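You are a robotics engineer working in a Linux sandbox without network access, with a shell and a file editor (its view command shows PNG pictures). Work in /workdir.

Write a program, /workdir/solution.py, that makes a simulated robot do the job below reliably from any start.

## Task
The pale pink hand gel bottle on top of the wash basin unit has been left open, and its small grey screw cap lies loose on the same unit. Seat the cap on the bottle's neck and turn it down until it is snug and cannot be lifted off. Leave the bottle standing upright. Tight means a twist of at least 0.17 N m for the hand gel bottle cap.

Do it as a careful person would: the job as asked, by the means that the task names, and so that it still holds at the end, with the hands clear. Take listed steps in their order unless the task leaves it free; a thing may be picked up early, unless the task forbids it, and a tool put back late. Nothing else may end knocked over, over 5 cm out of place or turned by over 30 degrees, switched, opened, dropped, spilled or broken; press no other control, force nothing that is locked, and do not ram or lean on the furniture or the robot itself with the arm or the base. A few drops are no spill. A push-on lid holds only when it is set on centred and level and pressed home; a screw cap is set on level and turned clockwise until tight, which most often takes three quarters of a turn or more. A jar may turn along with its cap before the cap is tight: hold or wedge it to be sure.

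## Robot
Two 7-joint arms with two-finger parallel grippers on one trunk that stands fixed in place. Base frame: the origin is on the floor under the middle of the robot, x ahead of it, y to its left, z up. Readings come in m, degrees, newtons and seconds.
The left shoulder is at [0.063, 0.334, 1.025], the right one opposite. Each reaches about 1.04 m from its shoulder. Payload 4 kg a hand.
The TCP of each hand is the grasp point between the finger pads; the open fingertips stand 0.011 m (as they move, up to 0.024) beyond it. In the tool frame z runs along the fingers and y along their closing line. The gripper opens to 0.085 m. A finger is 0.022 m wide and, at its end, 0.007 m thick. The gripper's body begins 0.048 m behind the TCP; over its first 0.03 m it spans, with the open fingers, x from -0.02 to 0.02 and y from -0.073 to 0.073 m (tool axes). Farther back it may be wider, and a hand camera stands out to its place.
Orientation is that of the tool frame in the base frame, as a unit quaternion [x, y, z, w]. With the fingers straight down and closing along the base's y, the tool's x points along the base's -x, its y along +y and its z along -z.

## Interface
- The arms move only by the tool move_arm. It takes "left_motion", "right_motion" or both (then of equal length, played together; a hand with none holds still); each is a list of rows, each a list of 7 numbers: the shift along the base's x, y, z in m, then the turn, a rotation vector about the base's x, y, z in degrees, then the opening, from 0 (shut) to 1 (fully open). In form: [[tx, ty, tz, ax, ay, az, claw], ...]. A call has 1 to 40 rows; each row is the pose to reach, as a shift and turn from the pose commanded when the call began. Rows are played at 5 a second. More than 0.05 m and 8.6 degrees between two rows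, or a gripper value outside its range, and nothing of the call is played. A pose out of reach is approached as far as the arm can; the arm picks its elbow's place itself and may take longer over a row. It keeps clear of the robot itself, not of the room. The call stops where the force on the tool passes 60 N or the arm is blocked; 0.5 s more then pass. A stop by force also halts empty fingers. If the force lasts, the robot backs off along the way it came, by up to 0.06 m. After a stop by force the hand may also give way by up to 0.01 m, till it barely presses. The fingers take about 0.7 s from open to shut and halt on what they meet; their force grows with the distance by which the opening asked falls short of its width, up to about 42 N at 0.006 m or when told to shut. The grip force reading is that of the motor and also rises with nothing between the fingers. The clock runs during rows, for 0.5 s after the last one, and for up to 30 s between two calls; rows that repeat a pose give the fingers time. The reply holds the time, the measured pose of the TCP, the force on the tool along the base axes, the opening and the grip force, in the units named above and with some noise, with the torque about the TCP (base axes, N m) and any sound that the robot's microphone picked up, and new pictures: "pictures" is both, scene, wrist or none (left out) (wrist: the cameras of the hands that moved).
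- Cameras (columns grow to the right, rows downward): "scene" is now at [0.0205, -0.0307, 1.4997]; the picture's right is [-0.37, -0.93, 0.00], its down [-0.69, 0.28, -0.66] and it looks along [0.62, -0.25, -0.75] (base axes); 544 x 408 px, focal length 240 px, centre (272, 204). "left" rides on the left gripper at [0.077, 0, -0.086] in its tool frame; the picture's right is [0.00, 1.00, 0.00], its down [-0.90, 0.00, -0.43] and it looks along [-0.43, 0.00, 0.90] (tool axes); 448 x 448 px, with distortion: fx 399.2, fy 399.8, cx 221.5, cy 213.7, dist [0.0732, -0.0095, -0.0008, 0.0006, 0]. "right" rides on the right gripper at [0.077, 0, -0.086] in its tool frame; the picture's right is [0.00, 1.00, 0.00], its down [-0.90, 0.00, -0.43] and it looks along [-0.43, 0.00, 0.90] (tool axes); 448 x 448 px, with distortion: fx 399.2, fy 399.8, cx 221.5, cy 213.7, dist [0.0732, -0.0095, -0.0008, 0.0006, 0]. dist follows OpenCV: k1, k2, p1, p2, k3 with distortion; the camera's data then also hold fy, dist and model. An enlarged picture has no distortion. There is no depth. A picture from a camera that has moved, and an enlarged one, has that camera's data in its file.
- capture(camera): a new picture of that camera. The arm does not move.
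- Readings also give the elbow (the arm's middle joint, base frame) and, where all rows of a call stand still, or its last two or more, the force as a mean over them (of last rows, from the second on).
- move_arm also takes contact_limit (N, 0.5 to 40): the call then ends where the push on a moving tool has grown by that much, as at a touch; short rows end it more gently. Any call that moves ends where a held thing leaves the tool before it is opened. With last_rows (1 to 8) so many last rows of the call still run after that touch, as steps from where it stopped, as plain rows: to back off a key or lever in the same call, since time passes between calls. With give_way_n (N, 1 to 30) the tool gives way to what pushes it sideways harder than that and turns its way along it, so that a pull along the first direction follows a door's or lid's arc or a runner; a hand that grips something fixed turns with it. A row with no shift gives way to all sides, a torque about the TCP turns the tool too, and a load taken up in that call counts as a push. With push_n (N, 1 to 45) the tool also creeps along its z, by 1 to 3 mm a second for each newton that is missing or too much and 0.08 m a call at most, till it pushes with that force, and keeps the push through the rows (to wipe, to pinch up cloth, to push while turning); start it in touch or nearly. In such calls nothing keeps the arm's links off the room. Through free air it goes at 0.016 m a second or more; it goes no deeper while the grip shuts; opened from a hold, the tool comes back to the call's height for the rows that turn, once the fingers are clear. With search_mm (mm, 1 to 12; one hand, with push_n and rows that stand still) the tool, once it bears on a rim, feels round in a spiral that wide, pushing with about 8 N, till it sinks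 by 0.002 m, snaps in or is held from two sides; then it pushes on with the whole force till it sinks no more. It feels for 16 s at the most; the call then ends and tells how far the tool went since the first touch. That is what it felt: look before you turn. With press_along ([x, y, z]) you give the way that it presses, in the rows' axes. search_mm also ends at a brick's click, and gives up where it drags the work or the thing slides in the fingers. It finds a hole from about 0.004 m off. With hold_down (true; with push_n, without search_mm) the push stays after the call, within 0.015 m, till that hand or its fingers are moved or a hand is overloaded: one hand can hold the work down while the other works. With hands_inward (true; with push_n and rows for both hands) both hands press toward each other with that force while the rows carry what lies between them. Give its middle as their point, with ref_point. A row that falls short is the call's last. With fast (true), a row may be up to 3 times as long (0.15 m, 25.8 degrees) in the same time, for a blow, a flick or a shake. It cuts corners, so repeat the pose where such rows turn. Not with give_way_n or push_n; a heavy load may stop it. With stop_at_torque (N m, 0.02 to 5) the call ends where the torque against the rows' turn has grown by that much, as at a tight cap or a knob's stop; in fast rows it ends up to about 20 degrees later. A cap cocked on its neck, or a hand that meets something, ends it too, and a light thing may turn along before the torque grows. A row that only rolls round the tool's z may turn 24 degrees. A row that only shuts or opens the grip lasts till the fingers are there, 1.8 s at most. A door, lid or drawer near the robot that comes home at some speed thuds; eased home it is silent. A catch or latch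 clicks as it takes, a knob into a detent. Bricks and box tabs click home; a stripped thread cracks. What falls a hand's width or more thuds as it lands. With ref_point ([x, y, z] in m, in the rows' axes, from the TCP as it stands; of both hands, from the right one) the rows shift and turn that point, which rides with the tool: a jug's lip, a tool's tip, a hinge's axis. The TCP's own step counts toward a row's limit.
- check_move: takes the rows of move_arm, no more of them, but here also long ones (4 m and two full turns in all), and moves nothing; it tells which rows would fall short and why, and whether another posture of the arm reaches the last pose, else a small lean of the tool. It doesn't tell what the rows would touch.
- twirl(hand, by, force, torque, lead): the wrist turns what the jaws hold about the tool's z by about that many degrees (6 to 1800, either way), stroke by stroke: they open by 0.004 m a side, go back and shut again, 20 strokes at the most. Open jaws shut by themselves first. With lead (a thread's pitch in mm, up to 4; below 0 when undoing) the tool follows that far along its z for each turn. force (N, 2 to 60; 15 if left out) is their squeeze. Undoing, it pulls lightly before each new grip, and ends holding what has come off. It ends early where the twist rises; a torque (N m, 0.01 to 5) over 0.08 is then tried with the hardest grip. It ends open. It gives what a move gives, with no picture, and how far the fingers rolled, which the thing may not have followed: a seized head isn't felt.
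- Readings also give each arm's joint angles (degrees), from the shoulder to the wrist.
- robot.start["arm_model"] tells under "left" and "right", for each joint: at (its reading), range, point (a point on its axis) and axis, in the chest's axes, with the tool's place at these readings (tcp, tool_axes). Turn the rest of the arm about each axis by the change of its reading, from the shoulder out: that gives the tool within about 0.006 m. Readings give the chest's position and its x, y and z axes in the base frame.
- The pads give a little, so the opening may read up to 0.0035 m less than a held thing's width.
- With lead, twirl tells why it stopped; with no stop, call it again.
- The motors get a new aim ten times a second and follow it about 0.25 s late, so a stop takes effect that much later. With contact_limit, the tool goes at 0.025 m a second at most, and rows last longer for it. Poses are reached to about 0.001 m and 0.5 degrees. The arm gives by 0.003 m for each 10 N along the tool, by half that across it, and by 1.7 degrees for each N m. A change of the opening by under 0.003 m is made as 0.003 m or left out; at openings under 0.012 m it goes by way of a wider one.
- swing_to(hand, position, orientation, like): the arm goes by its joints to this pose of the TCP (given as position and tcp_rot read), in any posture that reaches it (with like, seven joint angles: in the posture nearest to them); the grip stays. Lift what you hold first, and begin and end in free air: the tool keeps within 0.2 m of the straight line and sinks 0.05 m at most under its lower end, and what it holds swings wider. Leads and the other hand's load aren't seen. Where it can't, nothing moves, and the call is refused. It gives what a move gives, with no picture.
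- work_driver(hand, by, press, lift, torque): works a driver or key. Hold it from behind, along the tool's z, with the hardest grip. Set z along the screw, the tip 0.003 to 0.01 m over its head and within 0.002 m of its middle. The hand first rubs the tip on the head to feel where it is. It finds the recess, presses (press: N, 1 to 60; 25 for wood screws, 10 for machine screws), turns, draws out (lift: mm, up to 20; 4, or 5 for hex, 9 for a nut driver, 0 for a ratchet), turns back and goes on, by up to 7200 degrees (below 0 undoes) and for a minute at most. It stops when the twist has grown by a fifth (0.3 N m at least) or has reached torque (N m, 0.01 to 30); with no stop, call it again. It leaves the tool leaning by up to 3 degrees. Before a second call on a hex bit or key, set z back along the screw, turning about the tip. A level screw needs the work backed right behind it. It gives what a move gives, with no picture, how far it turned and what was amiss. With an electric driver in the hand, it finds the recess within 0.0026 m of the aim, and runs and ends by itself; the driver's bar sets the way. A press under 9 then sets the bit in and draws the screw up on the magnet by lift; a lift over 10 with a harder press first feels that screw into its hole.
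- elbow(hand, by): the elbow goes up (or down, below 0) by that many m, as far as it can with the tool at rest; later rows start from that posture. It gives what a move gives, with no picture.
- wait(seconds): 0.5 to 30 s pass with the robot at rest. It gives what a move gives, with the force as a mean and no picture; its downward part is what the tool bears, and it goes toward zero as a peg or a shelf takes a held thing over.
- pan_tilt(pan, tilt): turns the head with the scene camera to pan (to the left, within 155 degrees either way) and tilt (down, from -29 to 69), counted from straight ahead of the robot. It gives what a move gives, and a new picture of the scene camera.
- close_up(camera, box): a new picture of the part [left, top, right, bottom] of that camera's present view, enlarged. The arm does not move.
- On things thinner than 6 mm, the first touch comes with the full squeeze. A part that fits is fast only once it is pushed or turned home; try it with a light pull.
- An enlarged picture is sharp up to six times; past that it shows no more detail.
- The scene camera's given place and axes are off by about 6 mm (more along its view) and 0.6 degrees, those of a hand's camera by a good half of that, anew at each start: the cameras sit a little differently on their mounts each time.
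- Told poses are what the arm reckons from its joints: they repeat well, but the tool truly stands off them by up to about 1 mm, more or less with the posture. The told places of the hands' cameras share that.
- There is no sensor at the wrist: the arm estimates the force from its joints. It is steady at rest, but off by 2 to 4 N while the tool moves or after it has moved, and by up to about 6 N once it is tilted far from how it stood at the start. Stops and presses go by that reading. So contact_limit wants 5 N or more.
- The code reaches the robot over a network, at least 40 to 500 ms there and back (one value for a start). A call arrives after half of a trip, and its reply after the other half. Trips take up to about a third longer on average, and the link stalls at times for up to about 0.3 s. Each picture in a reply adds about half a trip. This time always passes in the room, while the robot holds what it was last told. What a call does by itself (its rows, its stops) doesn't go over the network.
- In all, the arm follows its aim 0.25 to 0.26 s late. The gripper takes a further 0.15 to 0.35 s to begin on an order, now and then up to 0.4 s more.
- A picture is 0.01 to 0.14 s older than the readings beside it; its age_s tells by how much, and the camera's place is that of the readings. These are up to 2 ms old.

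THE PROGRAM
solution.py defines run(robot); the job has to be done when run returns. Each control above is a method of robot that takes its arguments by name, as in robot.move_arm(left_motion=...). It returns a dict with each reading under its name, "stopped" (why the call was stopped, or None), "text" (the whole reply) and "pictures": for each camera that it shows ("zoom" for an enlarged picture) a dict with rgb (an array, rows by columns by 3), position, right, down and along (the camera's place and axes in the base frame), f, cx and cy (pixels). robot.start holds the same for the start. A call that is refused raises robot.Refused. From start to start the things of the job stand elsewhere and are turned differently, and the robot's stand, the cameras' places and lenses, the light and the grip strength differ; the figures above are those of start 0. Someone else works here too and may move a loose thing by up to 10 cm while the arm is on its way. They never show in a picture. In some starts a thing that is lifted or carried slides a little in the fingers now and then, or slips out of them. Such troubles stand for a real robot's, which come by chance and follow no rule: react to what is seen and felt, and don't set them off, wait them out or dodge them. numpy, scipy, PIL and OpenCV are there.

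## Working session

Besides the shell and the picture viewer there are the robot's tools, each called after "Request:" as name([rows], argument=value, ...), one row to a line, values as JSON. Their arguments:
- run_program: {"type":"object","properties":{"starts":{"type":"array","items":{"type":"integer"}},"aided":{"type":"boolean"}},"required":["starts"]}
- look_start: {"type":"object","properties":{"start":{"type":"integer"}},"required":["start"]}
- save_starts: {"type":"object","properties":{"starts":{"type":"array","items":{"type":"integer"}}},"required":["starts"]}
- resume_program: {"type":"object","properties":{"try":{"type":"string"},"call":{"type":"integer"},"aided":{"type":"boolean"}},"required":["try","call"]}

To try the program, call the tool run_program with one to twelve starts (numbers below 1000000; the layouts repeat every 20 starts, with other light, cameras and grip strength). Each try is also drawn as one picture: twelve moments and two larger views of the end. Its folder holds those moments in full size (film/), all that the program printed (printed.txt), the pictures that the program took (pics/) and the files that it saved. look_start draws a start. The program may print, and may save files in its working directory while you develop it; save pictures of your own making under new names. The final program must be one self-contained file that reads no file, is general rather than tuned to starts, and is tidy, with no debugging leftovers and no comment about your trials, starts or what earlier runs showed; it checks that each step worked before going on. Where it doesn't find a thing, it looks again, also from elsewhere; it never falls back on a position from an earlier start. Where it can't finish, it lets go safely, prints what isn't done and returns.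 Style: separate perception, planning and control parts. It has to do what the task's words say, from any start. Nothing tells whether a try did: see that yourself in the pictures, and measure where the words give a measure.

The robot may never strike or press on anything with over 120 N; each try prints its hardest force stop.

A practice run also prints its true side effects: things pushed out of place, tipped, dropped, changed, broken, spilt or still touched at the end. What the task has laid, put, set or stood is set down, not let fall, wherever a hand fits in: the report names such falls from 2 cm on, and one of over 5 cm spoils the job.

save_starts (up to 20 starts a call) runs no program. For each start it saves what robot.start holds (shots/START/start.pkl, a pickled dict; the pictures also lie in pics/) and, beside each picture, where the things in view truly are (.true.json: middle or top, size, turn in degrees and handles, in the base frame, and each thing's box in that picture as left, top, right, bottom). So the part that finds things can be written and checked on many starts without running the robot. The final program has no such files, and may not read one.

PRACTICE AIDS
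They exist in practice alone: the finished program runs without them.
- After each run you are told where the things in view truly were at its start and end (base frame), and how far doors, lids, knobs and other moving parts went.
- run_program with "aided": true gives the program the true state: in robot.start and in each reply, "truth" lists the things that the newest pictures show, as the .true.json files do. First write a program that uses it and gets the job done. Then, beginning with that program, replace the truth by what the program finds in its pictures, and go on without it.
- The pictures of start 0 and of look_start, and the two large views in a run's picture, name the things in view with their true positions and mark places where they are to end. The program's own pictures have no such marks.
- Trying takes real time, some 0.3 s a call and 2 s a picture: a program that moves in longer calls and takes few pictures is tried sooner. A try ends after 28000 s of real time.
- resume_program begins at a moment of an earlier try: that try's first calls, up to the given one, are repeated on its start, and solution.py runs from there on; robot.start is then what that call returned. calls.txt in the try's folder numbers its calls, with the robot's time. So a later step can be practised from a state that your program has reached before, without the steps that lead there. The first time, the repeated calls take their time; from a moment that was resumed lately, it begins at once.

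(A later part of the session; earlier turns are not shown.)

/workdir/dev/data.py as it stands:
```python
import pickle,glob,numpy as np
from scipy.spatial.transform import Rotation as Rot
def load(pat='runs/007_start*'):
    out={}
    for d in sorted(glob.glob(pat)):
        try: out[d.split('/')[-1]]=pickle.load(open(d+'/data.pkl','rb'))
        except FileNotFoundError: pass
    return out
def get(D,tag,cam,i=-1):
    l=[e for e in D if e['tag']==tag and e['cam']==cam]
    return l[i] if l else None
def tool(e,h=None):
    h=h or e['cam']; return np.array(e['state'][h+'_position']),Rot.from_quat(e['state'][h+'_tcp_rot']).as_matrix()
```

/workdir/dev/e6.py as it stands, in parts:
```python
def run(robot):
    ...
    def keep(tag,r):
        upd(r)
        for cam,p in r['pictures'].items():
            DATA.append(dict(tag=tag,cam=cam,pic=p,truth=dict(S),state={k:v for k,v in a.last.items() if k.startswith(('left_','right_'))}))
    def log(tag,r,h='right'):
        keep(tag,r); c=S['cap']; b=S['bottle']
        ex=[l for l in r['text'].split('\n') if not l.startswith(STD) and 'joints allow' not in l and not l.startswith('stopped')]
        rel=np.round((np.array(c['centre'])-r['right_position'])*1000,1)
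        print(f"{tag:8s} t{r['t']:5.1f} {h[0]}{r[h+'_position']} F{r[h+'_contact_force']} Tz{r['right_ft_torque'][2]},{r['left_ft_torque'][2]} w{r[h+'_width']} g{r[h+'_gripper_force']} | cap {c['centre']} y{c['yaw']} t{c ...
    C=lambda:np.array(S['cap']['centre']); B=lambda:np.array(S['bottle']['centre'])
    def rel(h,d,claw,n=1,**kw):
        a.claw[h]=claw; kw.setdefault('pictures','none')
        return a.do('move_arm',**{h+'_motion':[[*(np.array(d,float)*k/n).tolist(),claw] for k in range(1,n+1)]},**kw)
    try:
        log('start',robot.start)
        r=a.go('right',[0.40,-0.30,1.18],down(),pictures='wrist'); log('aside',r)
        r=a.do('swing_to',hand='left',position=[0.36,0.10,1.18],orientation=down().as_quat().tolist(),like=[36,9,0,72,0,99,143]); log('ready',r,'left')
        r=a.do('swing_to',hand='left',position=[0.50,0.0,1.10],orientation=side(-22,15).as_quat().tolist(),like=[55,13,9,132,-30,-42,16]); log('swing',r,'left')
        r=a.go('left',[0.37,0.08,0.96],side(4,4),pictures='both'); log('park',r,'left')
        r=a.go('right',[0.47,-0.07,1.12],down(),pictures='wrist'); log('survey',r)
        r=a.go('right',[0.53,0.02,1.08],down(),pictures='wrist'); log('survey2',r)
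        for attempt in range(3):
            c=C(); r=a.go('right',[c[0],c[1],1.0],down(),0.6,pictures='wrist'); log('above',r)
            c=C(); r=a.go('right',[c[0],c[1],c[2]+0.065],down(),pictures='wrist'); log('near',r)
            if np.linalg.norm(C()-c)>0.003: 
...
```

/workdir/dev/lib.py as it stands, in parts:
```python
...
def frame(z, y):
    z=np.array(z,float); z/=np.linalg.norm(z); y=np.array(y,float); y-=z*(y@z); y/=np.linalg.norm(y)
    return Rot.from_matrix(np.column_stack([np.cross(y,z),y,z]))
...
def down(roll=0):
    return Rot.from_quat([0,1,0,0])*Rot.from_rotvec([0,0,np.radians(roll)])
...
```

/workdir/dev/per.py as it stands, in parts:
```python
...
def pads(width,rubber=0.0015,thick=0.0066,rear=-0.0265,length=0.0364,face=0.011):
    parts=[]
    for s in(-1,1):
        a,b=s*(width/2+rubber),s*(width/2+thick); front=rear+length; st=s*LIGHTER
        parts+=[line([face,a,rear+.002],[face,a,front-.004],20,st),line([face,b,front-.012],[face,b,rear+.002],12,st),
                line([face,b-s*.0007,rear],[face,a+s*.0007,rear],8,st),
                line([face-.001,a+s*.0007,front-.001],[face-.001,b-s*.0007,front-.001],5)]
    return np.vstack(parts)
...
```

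```bash
cd /workdir; cat > dev/main.py <<'EOF'
"""Screws the loose grey cap onto the open hand gel bottle.

The right hand picks the cap up from above and the left hand holds the bottle
from the front. The left hand's camera lines the cap up with the neck; the right
hand seats it, turns it down, tries it with a light pull and nips it tight.

Lengths are in metres and places in the base frame unless said otherwise. The
place of the cap is its centre, that of the bottle is the middle of its foot.
"""
import cv2
import numpy as np
from scipy.spatial.transform import Rotation

X, Y, Z = np.eye(3)

# The cap.
CAP_RADIUS, CAP_FACE_RADIUS, CAP_HEIGHT = 0.0153, 0.0147, 0.0158
THREAD_PITCH_MM = 3.7

# The bottle; heights count from its foot.
BODY_RADIUS, LABEL_BOTTOM, LABEL_TOP = 0.0288, 0.0176, 0.0829
GEL_RADIUS, GEL_BOTTOM, GEL_TOP = 0.0263, 0.0025, 0.072
COLLAR_RADIUS, COLLAR_BORE, COLLAR_BOTTOM, COLLAR_TOP = 0.015, 0.0116, 0.1151, 0.1168

# Height of the cap over the bottle's foot: on the rim, in the thread's start, turned home.
CAP_ON_RIM, CAP_SEATED, CAP_HOME = 0.141, 0.132, 0.129

# The hands: full opening, and the camera's design place and axes in the tool frame.
FULL_OPENING = 0.085
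CAMERA_PLACE = np.array([0.077, 0.0, -0.086])
CAMERA_AXES = Rotation.from_euler("zy", [90, -25.5], degrees=True).as_matrix()

# The light strip that each finger pad shows to the camera, at the opening named first.
STRIP_OPENING = 0.051
STRIP_X, STRIP_INSIDE, STRIP_OUTSIDE, STRIP_REAR, STRIP_TIP = 0.011, 0.0015, 0.0066, -0.017, 0.0184


class Setback(Exception):
    """A step did not work; the text says how."""


def unit(vector):
    return vector / np.linalg.norm(vector, axis=-1, keepdims=True)


def distance(a, b):
    return float(np.linalg.norm(a - b))


# --------------------------------------------------------------------------------------
# Perception
# --------------------------------------------------------------------------------------

class View:
    """A hand camera's picture, free of distortion, with the place that it was taken from.

    Its tones are log brightness, red over green and blue over green, each counted from
    the picture's white, so that exposure and colour cast drop out.
    """

    def __init__(self, picture, tool_position, tool_axes, camera_place):
        self.eye = tool_position + tool_axes @ camera_place
        self.axes = tool_axes @ CAMERA_AXES
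        self.focal = picture["f"]
        self.lens = np.array([[picture["f"], 0, picture["cx"]],
                              [0, picture["fy"], picture["cy"]],
                              [0, 0, 1]])
        self.size = picture["rgb"].shape[1::-1]
        maps = cv2.initUndistortRectifyMap(self.lens, np.array(picture["dist"]), None,
                                           self.lens, self.size, cv2.CV_32FC1)
        rgb = cv2.remap(picture["rgb"], *maps, cv2.INTER_CUBIC, borderMode=cv2.BORDER_REPLICATE)
        red, green, blue = cv2.split(np.log(cv2.GaussianBlur(np.float32(rgb), (0, 0), 0.7) + 20))
        tones = np.dstack([(red + green + blue) / 3, red - green, blue - green])
        brightest = tones[..., 0] >= np.quantile(tones[..., 0], 0.85)
        self.tones = tones - np.median(tones[brightest], axis=0)

    def project(self, points):
        scaled = (points - self.eye) @ self.axes @ self.lens.T
        return scaled[..., :2] / np.maximum(scaled[..., 2:], 1e-3)

    def rays(self, pixels):
        scaled = np.column_stack([pixels, np.ones(len(pixels))])
        return unit(scaled @ np.linalg.inv(self.lens).T @ self.axes.T)

    def tones_at(self, pixels):
        columns, rows = np.float32(np.moveaxis(pixels, -1, 0))
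        return cv2.remap(self.tones, columns, rows, cv2.INTER_LINEAR, borderMode=cv2.BORDER_REPLICATE)


# An outline is a table of edge points. A row holds the point, the edge's direction and
# the change of tone that is expected toward the edge's right-hand side in the picture.
ANY_CHANGE, LIGHTER, PINKER = np.zeros(3), np.array([1.0, 0, 0]), np.array([0, 2.0, 0])


def line(start, end, count, change=ANY_CHANGE):
    start, end = np.array(start), np.array(end)
    return np.hstack([np.linspace(start, end, count), np.tile([*unit(end - start), *change], (count, 1))])


def arc(radius, height, start, end, count, change=ANY_CHANGE):
    angles = start + (end - start) * (np.arange(count) + 0.5) / count
    cos, sin, zero = np.cos(angles), np.sin(angles), np.zeros(count)
    return np.column_stack([radius * cos, radius * sin, zero + height, -sin, cos, zero,
                            np.tile(change, (count, 1))])


def facing_angles(eye, radius):
    """The angles between which an upright cylinder round the origin faces the eye."""
    middle = np.arctan2(eye[1], eye[0])
    half = np.arccos(radius / max(np.hypot(eye[0], eye[1]), radius))
    return middle - half, middle + half


def near_arc(eye, radius, height, count, change=ANY_CHANGE):
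    start, end = facing_angles(eye, radius)
    margin = 0.05 * (end - start)
    return arc(radius, height, start + margin, end - margin, count, change)


def far_arc(eye, radius, height, count, change=ANY_CHANGE):
    start, end = facing_angles(eye, radius)
    return arc(radius, height, end, start + 2 * np.pi, count, change)


def flanks(eye, radius, bottom, top, count):
    feet = [radius * np.array([np.cos(angle), np.sin(angle), 0]) for angle in facing_angles(eye, radius)]
    return np.vstack([line(foot + bottom * Z, foot + top * Z, count) for foot in feet])


def cap_outline(eye):
    half = CAP_HEIGHT / 2
    return np.vstack([far_arc(eye, CAP_FACE_RADIUS, half, 28),
                      near_arc(eye, CAP_FACE_RADIUS, half, 10),
                      near_arc(eye, CAP_RADIUS, -half, 20),
                      flanks(eye, CAP_RADIUS, -0.8 * half, 0.8 * half, 6)])


def bottle_outline(eye):
    return np.vstack([far_arc(eye, COLLAR_RADIUS, COLLAR_TOP, 18),
                      near_arc(eye, COLLAR_RADIUS, COLLAR_BOTTOM, 16),
                      near_arc(eye, COLLAR_BORE, COLLAR_TOP, 10),
                      far_arc(eye, COLLAR_BORE, COLLAR_BOTTOM, 12),
                      far_arc(eye, GEL_RADIUS, GEL_TOP, 24, -PINKER),
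                      near_arc(eye, BODY_RADIUS, LABEL_TOP, 16, -PINKER),
                      near_arc(eye, BODY_RADIUS, LABEL_BOTTOM, 10, PINKER),
                      near_arc(eye, GEL_RADIUS, GEL_BOTTOM, 10, -PINKER),
                      flanks(eye, BODY_RADIUS, LABEL_BOTTOM, LABEL_TOP, 8)])


def strips_outline(opening):
    """The light strips of both finger pads, in the tool frame."""
    parts = []
    for side in (-1, 1):
        inner, outer = side * (opening / 2 + STRIP_INSIDE), side * (opening / 2 + STRIP_OUTSIDE)
        inset, change = side * 0.0007, side * LIGHTER
        parts += [
            line([STRIP_X, inner, STRIP_REAR + 0.002], [STRIP_X, inner, STRIP_TIP - 0.003], 20, change),
            line([STRIP_X, outer, STRIP_TIP - 0.011], [STRIP_X, outer, STRIP_REAR + 0.002], 12, change),
            line([STRIP_X, outer - inset, STRIP_REAR], [STRIP_X, inner + inset, STRIP_REAR], 8, change),
            line([STRIP_X - 0.001, inner + inset, STRIP_TIP], [STRIP_X - 0.001, outer - inset, STRIP_TIP], 5)]
    return np.vstack(parts)


def lattice(reach, step):
    """Offsets that fill a box of the given half sizes."""
    counts = np.round(np.broadcast_to(reach, 3) / step)
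    return step * np.stack(np.meshgrid(*[np.arange(-n, n + 1) for n in counts]), axis=-1).reshape(-1, 3)


def edge_scores(view, outline_from, places, step):
    """How well the picture's edges bear an outline out at each place, from 0 to 1."""
    middle = places.mean(axis=0)
    points, directions, expected = np.hsplit(outline_from(view.eye - middle), 3)
    along = unit(view.project(middle + points + 1e-4 * directions) - view.project(middle + points))
    gap = max(1.3, 0.6 * step * view.focal / distance(view.eye, middle))
    across = gap * np.column_stack([-along[:, 1], along[:, 0]])
    scores = []
    for batch in np.array_split(places, len(places) // 4000 + 1):
        pixels = view.project(batch[:, None] + points)
        change = view.tones_at(pixels + across) - view.tones_at(pixels - across)
        strength = np.where(expected.any(axis=1), np.maximum((change * expected).sum(axis=-1), 0),
                            np.linalg.norm(change, axis=-1))
        in_view = ((pixels > 1) & (pixels < np.array(view.size) - 2)).all(axis=-1)
        scores.append((in_view * strength / (strength + 0.06)).mean(axis=1))
    return np.concatenate(scores)


def fit_outline(views, outline_from, places, step, least_score):
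    """The best of the places for an outline, refined; None if even that one fits badly."""
    while True:
        scores = np.mean([edge_scores(view, outline_from, places, step) for view in views], axis=0)
        best = places[scores.argmax()]
        if step < 0.00015:
            return best if scores.max() >= least_score else None
        places, step = best + lattice(2 * step, step / 2), step / 2


def find_camera_place(picture, opening):
    """Where a hand's camera truly sits in the tool frame, from its view of its own finger pads."""
    view = View(picture, np.zeros(3), np.eye(3), CAMERA_PLACE)
    shift = fit_outline([view], lambda eye: strips_outline(opening),
                        lattice([0.009, 0.009, 0.016], 0.001), 0.001, least_score=0.7)
    return None if shift is None else CAMERA_PLACE - shift


def fit_circle(points):
    """Centre, radius and mean relative error of a circle through most of the points."""
    weights = np.ones(len(points))
    terms, squares = np.column_stack([2 * points, weights]), (points ** 2).sum(axis=1)
    for _ in range(5):
        *centre, rest = np.linalg.lstsq(terms * weights[:, None], squares * weights, rcond=None)[0]
        radius = np.sqrt(rest + np.dot(centre, centre))
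        errors = np.linalg.norm(points - centre, axis=1) / radius - 1
        weights = 1 / np.hypot(1, errors / 0.03)
    return centre, radius, np.abs(errors).mean()


def grey_discs(view):
    """Level discs of plain grey, each as its offset from the eye and its radius per metre of drop."""
    light, red, blue = cv2.split(cv2.GaussianBlur(view.tones, (0, 0), 0.9))
    slope = np.hypot(cv2.Sobel(light, -1, 1, 0), cv2.Sobel(light, -1, 0, 1)) / 8
    plain = slope < max(0.006, 2.2 * np.quantile(slope, 0.25))
    grey = (light > -0.85) & (light < -0.15) & (np.abs(red + 0.02) < 0.05) & (np.abs(blue - 0.02) < 0.05)
    mask = cv2.morphologyEx(cv2.medianBlur(np.uint8(plain & grey), 5), cv2.MORPH_OPEN,
                            cv2.getStructuringElement(cv2.MORPH_ELLIPSE, (11, 11)))
    discs = []
    for contour in cv2.findContours(mask, cv2.RETR_EXTERNAL, cv2.CHAIN_APPROX_NONE)[0]:
        rays = view.rays(contour[:, 0])
        if len(rays) >= 40 and rays[:, 2].max() < -0.2:
            centre, radius, error = fit_circle(rays[:, :2] / -rays[:, 2:])
            if error < 0.08:
                discs.append((np.array([*centre, -1.0]), radius))
    return discs


def crossing(sightings):
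    """The point nearest to the sightings' rays, or None unless each shows a cap's face there."""
    flats = [np.eye(3) - np.outer(unit(ray), unit(ray)) for _, ray, _ in sightings]
    point = np.linalg.lstsq(sum(flats), sum(flat @ eye for flat, (eye, _, _) in zip(flats, sightings)),
                            rcond=None)[0]
    for flat, (eye, _, radius) in zip(flats, sightings):
        size = radius * (eye[2] - point[2]) / CAP_FACE_RADIUS
        if np.linalg.norm(flat @ (point - eye)) > 0.004 or not 0.7 < size < 1.02:
            return None
    return point


def find_cap(views):
    """The upright cap that the last view shows together with most of the earlier ones, or None."""
    earlier = [(view.eye, *disc) for view in views[-2::-1] for disc in grey_discs(view)]
    best = []
    for disc in grey_discs(views[-1]):
        agreeing = [(views[-1].eye, *disc)]
        for sighting in earlier:
            if crossing(agreeing + [sighting]) is not None:
                agreeing.append(sighting)
        best = max(best, agreeing, key=len)
    if len(best) < 2:
        return None
    eye, ray, _ = best[0]
    return eye + ray * (eye[2] - crossing(best)[2]) - CAP_HEIGHT / 2 * Z


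def pink_patches(view):
    """The two largest patches of pale pink, each as its ray and how far away the gel would be at most."""
    light, red, blue = cv2.split(view.tones)
    mask = cv2.medianBlur(np.uint8((light > -0.4) & (red > 0.07) & (red < 0.2) & (blue > 0) & (blue < 0.15)), 5)
    patches = []
    for _ in range(2):
        _, radius, _, pixel = cv2.minMaxLoc(cv2.distanceTransform(mask, cv2.DIST_L2, 5))
        if radius >= 8:
            patches.append((view.rays([pixel])[0], GEL_RADIUS * view.focal / radius))
            cv2.circle(mask, pixel, int(2 * radius), 0, cv2.FILLED)
    return patches


def find_bottle(views):
    """The upright bottle that all the views show from above, or None."""
    for view in views[::-1]:
        for ray, farthest in pink_patches(view):
            feet = view.eye + np.outer(np.arange(0.45 * farthest, farthest, 0.003), ray) - GEL_TOP * Z
            places = (feet[:, None] + lattice([0.014, 0.014, 0], 0.002)).reshape(-1, 3)
            bottle = fit_outline(views, bottle_outline, places, 0.002, least_score=0.48)
            if bottle is not None:
                return bottle
    return None


def find_bottle_again(view, last_seen):
    """The bottle from the side, anywhere that it may have been moved to on its surface, or None."""
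    return fit_outline([view], bottle_outline, last_seen + lattice([0.11, 0.11, 0], 0.002), 0.002, least_score=0.48)


def measure_bottle(view, expected, reach):
    """The bottle close to the camera, which shows its upper half only, or None."""
    return fit_outline([view], bottle_outline, expected + lattice(reach, 0.001), 0.001, least_score=0.36)


def measure_cap(view, expected, reach):
    """The level cap close to the camera, or None."""
    return fit_outline([view], cap_outline, expected + lattice(reach, 0.0006), 0.0006, least_score=0.56)


# --------------------------------------------------------------------------------------
# Planning
# --------------------------------------------------------------------------------------

def sideways(yaw, pitch):
    """A hand that points ahead with its camera on top, turned left by yaw and down by pitch."""
    return Rotation.from_euler("ZYZ", [yaw, 90 + pitch, 180], degrees=True)


DOWNWARD = Rotation.from_quat([0, 1, 0, 0])
FORWARD = sideways(0, 4)

# The left arm's way into the posture with a level hand: position, orientation, joint angles.
LEFT_SWINGS = [([0.36, 0.10, 1.18], DOWNWARD, [36, 9, 0, 72, 0, 99, 143]),
               ([0.50, 0.00, 1.10], sideways(-22, 15), [55, 13, 9, 132, -30, -42, 16])]
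LEFT_REST = np.array([0.37, 0.08, 0.96])
RIGHT_REST = np.array([0.40, -0.30, 1.18])

# From these the right hand's camera covers the space ahead, the middle first.
SURVEY_STATIONS = np.array([[0.47, -0.07, 1.12], [0.53, 0.02, 1.08], [0.57, -0.10, 1.08],
                            [0.55, -0.22, 1.06], [0.47, -0.28, 1.06], [0.56, -0.36, 1.06],
                            [0.42, -0.16, 1.10], [0.44, 0.00, 1.14]])

RIGHT_SHOULDER = np.array([0.063, -0.334, 1.025])
WRIST_BEHIND_TCP, WRIST_REACH = 0.309, 0.705

CAP_GRIP_DEPTH = 0.018        # from the TCP down to the cap, with the pads well over its side
CAP_CLEAR_OPENING = 0.045
BOTTLE_GRIP_HEIGHT = 0.077    # high on the straight part, where the camera sees over the neck
BOTTLE_GRIP_OPENING = 0.046
BOTTLE_STANDOFFS = (0.13, 0.055)
OVER_BOTTLE = 0.177           # TCP height over the foot at which the right hand and the cap clear the neck

TWIRL_TORQUE = 0.25           # N m, where turning stroke by stroke ends
FINAL_TORQUE = 0.35           # N m, twice what counts as tight, since the torque is only estimated


def is_on_neck(cap, bottle):
    return distance(cap, bottle + CAP_SEATED * Z) < 0.015


def waiting_place(cap):
    """Where the right hand keeps the cap, low and out of the left hand's way."""
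    return cap - 0.18 * Y + 0.064 * Z


def bottle_grip(bottle, standoff=0.0):
    return bottle + BOTTLE_GRIP_HEIGHT * Z - standoff * X


def beside_neck(bottle):
    return bottle - 0.03 * X - 0.16 * Y + OVER_BOTTLE * Z


def working_place(bottle):
    """The bottle's place, drawn as far toward the robot as the upright right hand needs."""
    _, across, up = bottle + (OVER_BOTTLE + WRIST_BEHIND_TCP) * Z - RIGHT_SHOULDER
    farthest = RIGHT_SHOULDER[0] + np.sqrt(max(WRIST_REACH ** 2 - across ** 2 - up ** 2, 0))
    return bottle - max(bottle[0] - farthest, 0) * X


def straight_rows(shift, turn, opening, step):
    """Rows for move_arm that make a shift and a turn (a rotation vector in degrees) evenly."""
    count = int(max(1, np.ceil(np.linalg.norm(shift) / step), np.ceil(np.linalg.norm(turn) / 7.5)))
    return [[*(np.r_[shift, turn] * row / count).tolist(), opening / FULL_OPENING] for row in range(1, count + 1)]


# --------------------------------------------------------------------------------------
# Control
# --------------------------------------------------------------------------------------

class Link:
    """The robot with its latest readings."""

    def __init__(self, robot):
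        self.robot = robot
        self.readings = robot.start

    def call(self, control, **arguments):
        """Runs a control and returns why it stopped, or None."""
        try:
            self.readings = getattr(self.robot, control)(**arguments)
        except self.robot.Refused as refusal:
            raise Setback(f"{control} was refused: {refusal}") from refusal
        return self.readings["stopped"]


class Hand:
    """One arm with its gripper and its camera."""

    def __init__(self, link, side):
        self.link, self.side = link, side
        self.opening = FULL_OPENING
        self.camera_place = None

    def reading(self, name):
        return self.link.readings[f"{self.side}_{name}"]

    @property
    def position(self):
        return np.array(self.reading("position"))

    @property
    def rotation(self):
        return Rotation.from_quat(self.reading("tcp_rot"))

    def holds(self, radius):
        """Whether the fingers press on something of that radius; the pads give a little."""
        width = self.reading("width")
        return width > self.opening + 0.003 and -0.006 < width - 2 * radius < 0.002

    def play(self, rows, **options):
        return self.link.call("move_arm", **{f"{self.side}_motion": rows}, pictures="none", **options)

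    def shift(self, offset, turn=(0, 0, 0), step=0.02, rest=0):
        """Moves through free air by an offset and a turn, then rests for so many rows."""
        rows = straight_rows(offset, turn, self.opening, step)
        stop = self.play(rows + rows[-1:] * rest)
        if stop:
            raise Setback(f"the {self.side} hand was stopped: {stop}")

    def go(self, position, rotation, step=0.04):
        turn = (rotation * self.rotation.inv()).as_rotvec(degrees=True)
        self.shift(position - self.position, turn, step)
        if distance(position, self.position) > 0.006:
            raise Setback(f"the {self.side} hand does not reach {np.round(position, 3)}")

    def swing(self, position, rotation, joints):
        stop = self.link.call("swing_to", hand=self.side, position=position,
                              orientation=rotation.as_quat().tolist(), like=joints)
        if stop:
            raise Setback(f"the {self.side} arm was stopped: {stop}")

    def lower_to_touch(self, depth, step=0.002):
        """Goes down gently by depth at the most and tells whether it touched."""
        return self.play(straight_rows(-depth * Z, (0, 0, 0), self.opening, step), contact_limit=6) is not None

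    def set_opening(self, opening):
        self.opening = opening
        self.shift(np.zeros(3), rest=1)

    def picture(self):
        return self.link.robot.capture(camera=self.side)["pictures"][self.side]

    def look(self):
        return View(self.picture(), self.position, self.rotation.as_matrix(), self.camera_place)

    def calibrate_camera(self):
        """Finds the camera's place on the hand, against another background if need be."""
        for offset in (np.zeros(3), 0.04 * Z, 0.04 * X):
            self.opening = STRIP_OPENING
            self.shift(offset, rest=1)
            self.camera_place = find_camera_place(self.picture(), self.reading("width"))
            if self.camera_place is not None:
                return
        raise Setback(f"the {self.side} camera does not show the finger pads")


class Job:
    """The steps of the job, each with its check, and the way back from any of them."""

    def __init__(self, robot):
        self.link = Link(robot)
        self.left, self.right = Hand(self.link, "left"), Hand(self.link, "right")
        self.ready = False
        self.cap_home = None          # where the cap was picked up
        self.cap_offset = None        # from the right TCP to the cap
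        self.cap_on_neck = False
        self.bottle = None            # where the bottle was last seen
        self.bottle_home = None       # the left TCP's place when it took the bottle
        self.at_bottle = False        # whether the left hand has to back out from the bottle

    def attempt(self):
        if not self.ready:
            self.get_ready()
        self.pick_cap()
        self.hold_bottle()
        self.bring_bottle_within_reach()
        if self.cap_on_neck:
            self.reach_for_seated_cap()
        else:
            self.seat_cap()
        self.turn_cap_down()
        self.try_pull()
        self.nip_tight()
        self.withdraw_right()
        self.release_bottle()
        self.inspect()

    def get_ready(self):
        self.right.go(RIGHT_REST, DOWNWARD)
        self.right.calibrate_camera()
        for swing in LEFT_SWINGS:
            self.left.swing(*swing)
        self.left.go(LEFT_REST, FORWARD)
        self.left.calibrate_camera()
        self.ready = True

    def survey(self):
        """Looks from station to station until it has seen both things; gives the cap and the views."""
        views, cap, self.bottle = [], None, None
        self.right.opening = FULL_OPENING
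        for station in SURVEY_STATIONS:
            self.right.go(station, DOWNWARD)
            views.append(self.right.look())
            if len(views) < 2:
                continue
            if cap is None:
                cap = find_cap(views)
            if self.bottle is None:
                self.bottle = find_bottle(views[-2:])
            if cap is not None and self.bottle is not None:
                return cap, views
        raise Setback(f"the {'cap' if cap is None else 'bottle'} is nowhere to be seen standing upright")

    def pick_cap(self):
        """Finds the cap and takes it, unless it sits on the neck already."""
        cap, views = self.survey()
        self.cap_on_neck = is_on_neck(cap, self.bottle)
        self.right.opening = CAP_CLEAR_OPENING
        if self.cap_on_neck:
            self.right.go(beside_neck(self.bottle), DOWNWARD)
            return
        for height in (self.bottle[2] + OVER_BOTTLE - cap[2], 0.068):
            self.right.go(cap + height * Z, DOWNWARD)
            views.append(self.right.look())
            seen = find_cap(views)
            if seen is None or distance(seen, cap) > 0.01:
                raise Setback("the cap is no longer where it was")
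            cap = seen
        self.right.go(cap + 0.035 * Z, DOWNWARD, step=0.02)
        if self.right.lower_to_touch(0.035 - CAP_GRIP_DEPTH):
            self.right.shift(0.002 * Z)
        self.right.set_opening(0.0)
        self.check_cap_held("the fingers missed the cap")
        self.cap_home, self.cap_offset = cap, cap - self.right.position
        self.right.shift(0.04 * Z, step=0.01)
        self.right.go(waiting_place(cap), DOWNWARD, step=0.02)
        self.check_cap_held("the cap slipped out")

    def check_cap_held(self, trouble):
        if not self.right.holds(CAP_RADIUS):
            raise Setback(trouble)

    def hold_bottle(self):
        """Closes in on the bottle with a fresh look at each stage, and grips it."""
        self.left.opening = FULL_OPENING
        self.look_for_bottle()
        self.at_bottle = True
        stage = 0
        for _ in range(8):
            self.left.go(bottle_grip(self.bottle, BOTTLE_STANDOFFS[stage]), FORWARD)
            expected = self.bottle
            self.look_for_bottle()
            stage = stage + 1 if distance(self.bottle, expected) < 0.01 else 0
            if stage == len(BOTTLE_STANDOFFS):
                break
            if stage == 0:
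                self.back_out()
        else:
            raise Setback("the bottle does not stay in one place")
        self.left.go(bottle_grip(self.bottle), FORWARD, step=0.015)
        self.look_at_bottle(0.008)
        self.left.go(bottle_grip(self.bottle), FORWARD, step=0.005)
        self.left.set_opening(BOTTLE_GRIP_OPENING)
        self.check_bottle_held()
        self.bottle_home = self.left.position

    def look_for_bottle(self):
        seen = find_bottle_again(self.left.look(), self.bottle)
        if seen is None:
            raise Setback("the bottle is no longer in the left hand's view")
        self.bottle = seen

    def look_at_bottle(self, reach):
        """Measures the bottle between the left hand's fingers and gives the view."""
        view = self.left.look()
        seen = measure_bottle(view, self.bottle, reach)
        if seen is None:
            raise Setback("the bottle does not stand upright between the fingers")
        self.bottle = seen
        return view

    def check_bottle_held(self):
        if not self.left.holds(BODY_RADIUS):
            raise Setback("the left hand does not hold the bottle")

    def bring_bottle_within_reach(self):
        self.carry_bottle(working_place(self.bottle) - self.bottle)
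        self.look_at_bottle(0.01)

    def carry_bottle(self, offset):
        """Carries the bottle by a level offset, just clear of its surface, and stands it down."""
        if np.linalg.norm(offset) < 0.003:
            return
        before = self.left.position
        try:
            self.left.shift(0.003 * Z)
            self.left.shift(offset, step=0.012)
            self.left.lower_to_touch(0.009, step=0.001)
        finally:
            self.bottle = self.bottle + (self.left.position - before) * [1, 1, 0]
        self.check_bottle_held()

    def cap_at_fingers(self):
        """Measures the cap between the right hand's fingers, where it may have slid."""
        cap = measure_cap(self.right.look(), self.right.position + self.cap_offset, [0.006, 0.003, 0.012])
        if cap is None:
            raise Setback("the cap does not sit level between the fingers")
        self.cap_offset = cap - self.right.position
        return cap

    def cap_over_foot(self):
        """Where the cap is from the bottle's foot: in one view of both, or else by both cameras."""
        view = self.look_at_bottle(0.002)
        cap = measure_cap(view, self.right.position + self.cap_offset, [0.004, 0.004, 0.009])
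        if cap is None:
            cap = self.cap_at_fingers()
        return cap - self.bottle

    def seat_cap(self):
        """Lines the cap up over the neck and sets it on, feeling for the neck if it lands on the rim."""
        self.check_cap_held("the cap slipped out")
        self.right.go(beside_neck(self.bottle), DOWNWARD, step=0.02)
        self.right.go(self.bottle + OVER_BOTTLE * Z, DOWNWARD, step=0.02)
        self.check_cap_held("the cap slipped out")
        hover = (CAP_ON_RIM + 0.003) * Z
        self.right.shift(self.bottle + hover - self.cap_at_fingers(), step=0.005)
        for _ in range(3):
            miss = (self.cap_over_foot() - hover) * [1, 1, 0]
            if np.linalg.norm(miss) < 0.0006:
                break
            self.right.shift(-miss)
        for _ in range(3):
            self.right.lower_to_touch(0.02)
            self.check_cap_held("the cap slipped out")
            if self.cap_over_foot()[2] > CAP_SEATED + 0.003:
                self.right.play([[0.0] * 7] * 5, push_n=8, search_mm=4)
            place = self.cap_over_foot()
            if place[2] < CAP_SEATED + 0.003 and np.linalg.norm(place[:2]) < 0.004:
                self.cap_on_neck = True
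                return
            self.right.shift((hover[2] - place[2]) * Z)
            self.right.shift(-place * [1, 1, 0])
        raise Setback("the cap does not go onto the neck")

    def reach_for_seated_cap(self):
        self.right.go(beside_neck(self.bottle), DOWNWARD)
        self.right.go(self.bottle + OVER_BOTTLE * Z, DOWNWARD, step=0.02)
        self.cap_offset = self.bottle + CAP_SEATED * Z - self.right.position

    def straddle_cap(self):
        """Puts the open fingers round the cap, on its axis and with the camera in front."""
        self.right.set_opening(CAP_CLEAR_OPENING)
        self.right.go(self.right.position, DOWNWARD)
        cap = self.cap_at_fingers()
        self.right.go(cap + CAP_GRIP_DEPTH * Z, DOWNWARD, step=0.005)
        self.cap_offset = cap - self.right.position

    def twirl(self, degrees, torque):
        stop = self.link.call("twirl", hand="right", by=degrees, force=20, torque=torque,
                              lead=float(np.sign(degrees)) * THREAD_PITCH_MM)
        return stop or ""

    def turn_cap_down(self):
        """Turns clockwise until the twist rises; a cap that binds too high is undone again."""
        self.straddle_cap()
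        for _ in range(3):
            stop = self.twirl(540, TWIRL_TORQUE)
            self.straddle_cap()
            if "twist" in stop:
                break
        else:
            raise Setback("the cap turns without getting tight")
        if self.cap_over_foot()[2] > CAP_HOME + 0.002:
            self.twirl(-360, 2 * FINAL_TORQUE)
            raise Setback("the cap bound before it was home")

    def try_pull(self):
        self.right.set_opening(0.0)
        self.check_cap_held("the fingers missed the cap")
        before = self.cap_over_foot()[2]
        self.right.shift(0.003 * Z, rest=2)
        after = self.cap_over_foot()[2]
        self.right.shift(-0.003 * Z, rest=2)
        if after - before > 0.0015:
            raise Setback("the cap can be lifted off")

    def twist(self):
        """The torque between cap and bottle, as the mean of what the two wrists feel."""
        return (self.right.reading("ft_torque")[2] - self.left.reading("ft_torque")[2]) / 2

    def nip_tight(self):
        slack = self.twist()
        for _ in range(12):
            self.right.shift(np.zeros(3), turn=-1.5 * Z, rest=2)
            if self.twist() - slack >= FINAL_TORQUE:
                return
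        raise Setback("the cap does not take the full twist")

    def withdraw_right(self):
        """Takes the right hand up and aside; it keeps the cap only if that is off the neck."""
        if self.cap_on_neck or not self.right.holds(CAP_RADIUS):
            self.right.set_opening(CAP_CLEAR_OPENING)
        if self.bottle is not None:
            self.right.shift(max(self.bottle[2] + OVER_BOTTLE - self.right.position[2], 0) * Z, step=0.01)
            self.right.go(beside_neck(working_place(self.bottle)), DOWNWARD, step=0.03)

    def release_bottle(self):
        """Stands the bottle where it was found and takes the left hand away."""
        if self.left.holds(BODY_RADIUS):
            self.carry_bottle((self.bottle_home - self.left.position) * [1, 1, 0])
        self.left.set_opening(FULL_OPENING)
        if self.at_bottle:
            self.back_out()

    def back_out(self):
        room = self.bottle[0] - self.left.position[0]
        self.left.shift(-np.clip(BOTTLE_STANDOFFS[0] - room, 0, BOTTLE_STANDOFFS[0]) * X)

    def inspect(self):
        view = self.left.look()
        bottle = measure_bottle(view, self.bottle, 0.01)
        if bottle is None or measure_cap(view, bottle + CAP_HOME * Z, 0.002) is None:
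            raise Setback("the bottle is not seen upright with its cap on")
        self.rest_left()

    def rest_left(self):
        if self.at_bottle:
            self.left.go(LEFT_REST, FORWARD)
            self.at_bottle = False

    def put_cap_back(self):
        if self.right.holds(CAP_RADIUS):
            self.right.go(self.cap_home + OVER_BOTTLE * Z, DOWNWARD, step=0.02)
            self.right.go(self.cap_home + 0.04 * Z, DOWNWARD, step=0.02)
            self.right.lower_to_touch(0.04)
            self.right.shift(0.001 * Z)
            self.withdraw_right()

    def let_go(self):
        """Sets down whatever is held and takes both hands clear, as far as each part of that works."""
        for step in (self.withdraw_right, self.release_bottle, self.rest_left, self.put_cap_back):
            try:
                step()
            except Setback as setback:
                print(f"While letting go: {setback}.")


def run(robot):
    job = Job(robot)
    for _ in range(4):
        try:
            job.attempt()
        except Setback as setback:
            print(f"Setback: {setback}.")
            job.let_go()
        else:
            print("Done: the cap is tight on the upright bottle.")
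            return
    print("Not done: the cap is not known to be tight on the bottle.")
EOF
cat > dev/harness.py <<'EOF'


# ---- development harness ----
import pickle, sys, time
_run, _fit = run, fit_outline
def run(robot):
    LOG=open('log.txt','w'); DATA=[]; S={}; last={}
    def who():
        f=sys._getframe(2); names=[]
        while f:
            if isinstance(f.f_locals.get('self'),Job): names.append(f.f_code.co_name)
            f=f.f_back
        return '/'.join(n for n in names[::-1] if n!='attempt')
    class Spy:
        start=robot.start; Refused=robot.Refused; n=0
        def __getattr__(self,name):
            def call(**kw):
                r=getattr(robot,name)(**kw); Spy.n+=1; tag=who()
                for t in r.get('truth') or []:
                    if 'hand gel' in t['name']: S['cap' if 'cap' in t['name'] else 'bottle']=t
                if 'right_position' in r:
                    last.update({k:v for k,v in r.items() if k.startswith(('left_','right_'))})
                    h='left' if 'left_motion' in kw or kw.get('hand')=='left' else 'right'
                    ex=[l for l in r['text'].split('\n') if not l.startswith(('t:','left_','right_','chest','head','stopped')) and 'joints allow' not in l]
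                    tr=' '.join(f"{k[0]}{v['centre']}y{v['yaw']:.0f}t{v['tilt']}" for k,v in S.items())
                    print(f"{Spy.n} t{r['t']:.0f} {tag} {name[:5]} {h[0]}{r[h+'_position']} F{r[h+'_contact_force']} T{r['right_ft_torque'][2]},{r['left_ft_torque'][2]} w{r[h+'_width']} g{r[h+'_gripper_force']} {tr}",(r['stopped'] or '')[:70],ex or '',file=LOG)
                for cam,p in r['pictures'].items(): DATA.append(dict(n=Spy.n,tag=tag,cam=cam,pic=p,truth=dict(S),state=dict(last)))
                return r
            return call
    def fit(views,outline_from,places,step,least_score):
        p=_fit(views,outline_from,places,step,0); s=np.mean([edge_scores(v,outline_from,p[None],1e-4)[0] for v in views])
        print(f"   fit {sys._getframe(1).f_code.co_name} {np.round(p,4).tolist()} {s:.2f}{'' if s>=least_score else ' REJECTED'}",file=LOG)
        return p if s>=least_score else None
    globals()['fit_outline']=fit
    try: _run(Spy())
    finally:
        LOG.close(); pickle.dump(DATA,open('data.pkl','wb'))
EOF
cat > dev/t13.py <<'EOF'
import sys,time; sys.path.insert(0,'dev')
from data import *; import main as m, lib, per
np.set_printoptions(suppress=True,precision=1,linewidth=250)
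print(abs(m.CAMERA_AXES-per.CAMERA_AXES).max(),(m.sideways(-22,15)*lib.side(-22,15).inv()).magnitude())
for k,D in load('runs/00[67]_start*').items():
    t=time.time(); e=get(D,'near','right',0); cp=m.find_camera_place(e['pic'],e['state']['right_width'])
    E=[get(D,tag,'right',0) for tag in('survey','survey2','above','near')]; V=[m.View(e['pic'],*tool(e),cp) for e in E]
    c=np.array(e['truth']['cap']['centre']); b=np.array(e['truth']['bottle']['centre']); b[2]=.828
    print(k,*[None if p is None else (p-c)*1000 for p in(m.find_cap(V[:i]) for i in(2,3,4))],(m.find_bottle(V[:2])-b)*1000,round(time.time()-t,1))
EOF
python dev/t13.py
```

```text
2.220446049250313e-16 2.387624894196368e-16
006_start1 [-0.4  1.6  0.1] [-0.3  1.1  2.9] [-1.4  0.2  4.8] [-0.2  2.2  0.9] 1.5
006_start10 [-0.   0.  -0.4] [ 0.5  0.5 -1.6] [ 0.2 -0.7 -0. ] [0.1 0.2 0.8] 2.5
006_start11 [-1.1 -2.2 -2.8] [-0.3 -1.2 -1.7] [-1.   0.1  2.2] [-0.7 -2.2 -0.4] 2.5
006_start19 [-0.8 -2.3  7.1] [ 0.9 -1.1  4. ] [ 0.4 -1.1  2.5] [ 0.1 -1.6  2.9] 2.4
006_start2 [ 0.4 -2.1 -0.7] [ 1.3 -1.1 -3.6] [ 1.  -0.8 -1.8] [ 0.1 -2.3  1.7] 2.6
006_start3 [-1.7 -1.9 -0.1] [ 0.3 -0.8 -1.2] [-0.1 -0.3  0.9] [-1.4 -0.6 -0. ] 2.3
006_start4 [-0.5  1.   0. ] [-0.5  0.1  1.6] [-0.7 -0.1  1.7] [-0.8  0.2  1.1] 1.4
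006_start5 [ 0.9 -1.   0.3] [ 0.6 -0.6 -0.1] [ 0.8 -0.1 -0.8] [-0.1 -0.4  2.8] 1.4
006_start6 [-1.7  0.4  2.2] [-0.3  0.6  0.7] [-0.4  0.6  1.3] [ 0.  -0.8  0.9] 1.6
006_start7 [-0.6  0.8  2.1] [-0.6  0.5  2.2] [-0.7  0.1  1.9] [-0.9  0.5  2.9] 1.5
006_start8 [-2.4 -0.7  1.1] [-1.4 -0.9  2.1] [-1.9 -0.4  2.4] [-2.5  0.1  1.4] 1.8
006_start9 [0.3 0.8 2. ] [0.1 0.3 2.7] [-0.1  0.   2.7] [0.3 0.5 2.3] 1.9
007_start12 [-0.2 -2.9 -1.3] [ 0.3 -1.9 -1.5] [-0.1 -1.4  0.2] [-1.5 -1.5  1.5] 1.7
007_start13 [ 0.1  0.4 -0.2] [ 0.6 -0.2  0.3] [ 0.6 -0.4  3.3] [ 1.3  0.6 -0.2] 1.6
007_start14 [1.5 0.6 0.5] [ 1.1 -0.4  1.4] [1.7 0.5 0.3] [ 1.6 -0.1  0.9] 1.7
007_start15 [-0.   0.7  0.2] [ 0.4 -0.   0.4] [0.4 0.4 2.3] [-1.   0.1  1.7] 1.8
007_start16 [-1.2 -2.4  1.2] [ 0.3 -1.  -1.5] [ 0.7 -0.5 -0.7] [-2.1 -1.9  1.3] 1.7
007_start17 [ 1.8 -2.3 -2.1] [ 1.  -1.  -3.4] [ 1.9  0.1 -2. ] [ 0.9 -2.   1.1] 1.6
007_start18 [-0.2 -2.3  0.5] [ 0.3 -1.6 -0.4] [ 0.5 -1.1 -0.4] [-2.4 -1.4  3.9] 1.7
007_start20 [-1.6  1.8  1.7] [-0.8  0.7  0.9] [-0.8  0.9  1.3] [-1.9  0.9  1.7] 1.5
007_start21 [ 0.1  0.1 -4.6] [ 0.3 -0.3 -3.4] [ 0.8  0.2 -0.2] [ 1.1  0.5 -1.8] 1.3
007_start22 [-1.  -2.9 -0.9] [ 0.2 -1.8 -2.6] [ 0.5 -1.1 -0.4] [-2.  -2.2  1. ] 1.7
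007_start28 [-1.3 -0.5  1.6] [-1.1 -0.1  0.6] [-0.7  0.2  0.3] [-0.3 -0.  -0.4] 1.6
007_start39 [-0.3  2.4 -1.1] [-0.4  0.9  1.5] [-1.   1.   2.6] [-1.2  1.   1.6] 1.5
```

```bash
cd /workdir; cat dev/main.py dev/harness.py > solution.py
```

```text
(no output)
```

Request:
run_program(starts=[1,12,17], aided=true)

```text
start 1: the program ran to its end; ended at 138 s after 91 calls; force stops 0; side effects: none; picture: runs/008_start1/film.png
truly, at the start (base frame, m): hand gel bottle middle [0.669, 0.052, 0.894], turned 152.0 degrees; hand gel bottle cap middle [0.52, 0.045, 0.836], turned 180.0 degrees; hot basin tap middle [0.8, -0.175, 0.945], turned to 0.0 degrees (shut 0.0, open 150.0)
truly, at the end (base frame, m): hand gel bottle middle [0.661, 0.049, 0.895], turned 152.0 degrees; hand gel bottle cap middle [0.661, 0.049, 0.957], turned -88.0 degrees; hot basin tap middle [0.8, -0.175, 0.945], turned to 0.0 degrees (shut 0.0, open 150.0); night oil bottle cap middle [0.865, 0.041, 0.936], turned -80.0 degrees; night oil bottle middle [0.865, 0.041, 0.884], turned -80.0 degrees; nail brush middle [0.875, -0.049, 0.841], turned -100.0 degrees
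truly, parts that move: hot basin tap turns from 0 (shut) to 150 (open) degrees: 0 at the start, 0 to 0 on the way, 0 at the end; yellow toothbrush button slides from 0 (shut) to 3 (open) mm: -0 at the start, -0 to -0 on the way, -0 at the end
Setback: the cap does not take the full twist.
While letting go: the right hand does not reach [ 0.547 -0.108  1.005].
While letting go: the left hand was stopped: stopped in row 2 (left hand): the arm was blocked (hand on the other arm); the commanded pose is now the measured one.
Setback: the right hand does not reach [ 0.47 -0.07  1.12].
Setback: the right hand does not reach [ 0.47 -0.07  1.12].
Setback: the right hand does not reach [ 0.47 -0.07  1.12].
Not done: the cap is not known to be tight on the bottle.

start 12: the program ran to its end; ended at 151 s after 92 calls; force stops 0; side effects: none; picture: runs/008_start12/film.png
truly, at the start (base frame, m): hand gel bottle middle [0.671, 0.001, 0.894], turned -62.0 degrees; hand gel bottle cap middle [0.52, -0.005, 0.836], turned 180.0 degrees
truly, at the end (base frame, m): hand gel bottle middle [0.672, 0.0, 0.895], turned -63.0 degrees; hand gel bottle cap middle [0.672, 0.0, 0.957], turned -90.0 degrees; night oil bottle cap middle [0.865, -0.009, 0.936], turned -80.0 degrees
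truly, parts that move: hot basin tap turns from 0 (shut) to 150 (open) degrees: 0 at the start, 0 to 0 on the way, 0 at the end; yellow toothbrush button slides from 0 (shut) to 3 (open) mm: -0 at the start, -0 to -0 on the way, -0 at the end
Setback: the cap does not take the full twist.
Setback: the right hand does not reach [ 0.47 -0.07  1.12].
Setback: the right hand does not reach [ 0.47 -0.07  1.12].
Setback: the right hand does not reach [ 0.47 -0.07  1.12].
Not done: the cap is not known to be tight on the bottle.

start 17: the program ran to its end; ended at 152 s after 93 calls; force stops 0; side effects: none; picture: runs/008_start17/film.png
truly, at the start (base frame, m): hand gel bottle middle [0.621, 0.002, 0.894], turned -55.0 degrees; hand gel bottle cap middle [0.52, -0.005, 0.836], turned 180.0 degrees; hot basin tap middle [0.8, -0.225, 0.945], turned to 0.0 degrees (shut 0.0, open 150.0)
truly, at the end (base frame, m): hand gel bottle middle [0.622, 0.002, 0.895], turned -55.0 degrees; hand gel bottle cap middle [0.622, 0.002, 0.957], turned -88.0 degrees; night oil bottle cap middle [0.865, -0.009, 0.936], turned -80.0 degrees; night oil bottle middle [0.865, -0.009, 0.884], turned -80.0 degrees
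truly, parts that move: hot basin tap turns from 0 (shut) to 150 (open) degrees: 0 at the start, 0 to 0 on the way, 0 at the end; washing machine start button slides from 0 (shut) to 2 (open) mm: -0 at the start, -0 to -0 on the way, -0 at the end; yellow toothbrush button slides from 0 (shut) to 3 (open) mm: -0 at the start, -0 to -0 on the way, -0 at the end
Setback: the cap does not take the full twist.
Setback: the right hand does not reach [ 0.47 -0.07  1.12].
Setback: the right hand does not reach [ 0.47 -0.07  1.12].
Setback: the right hand does not reach [ 0.47 -0.07  1.12].
Not done: the cap is not known to be tight on the bottle.
```

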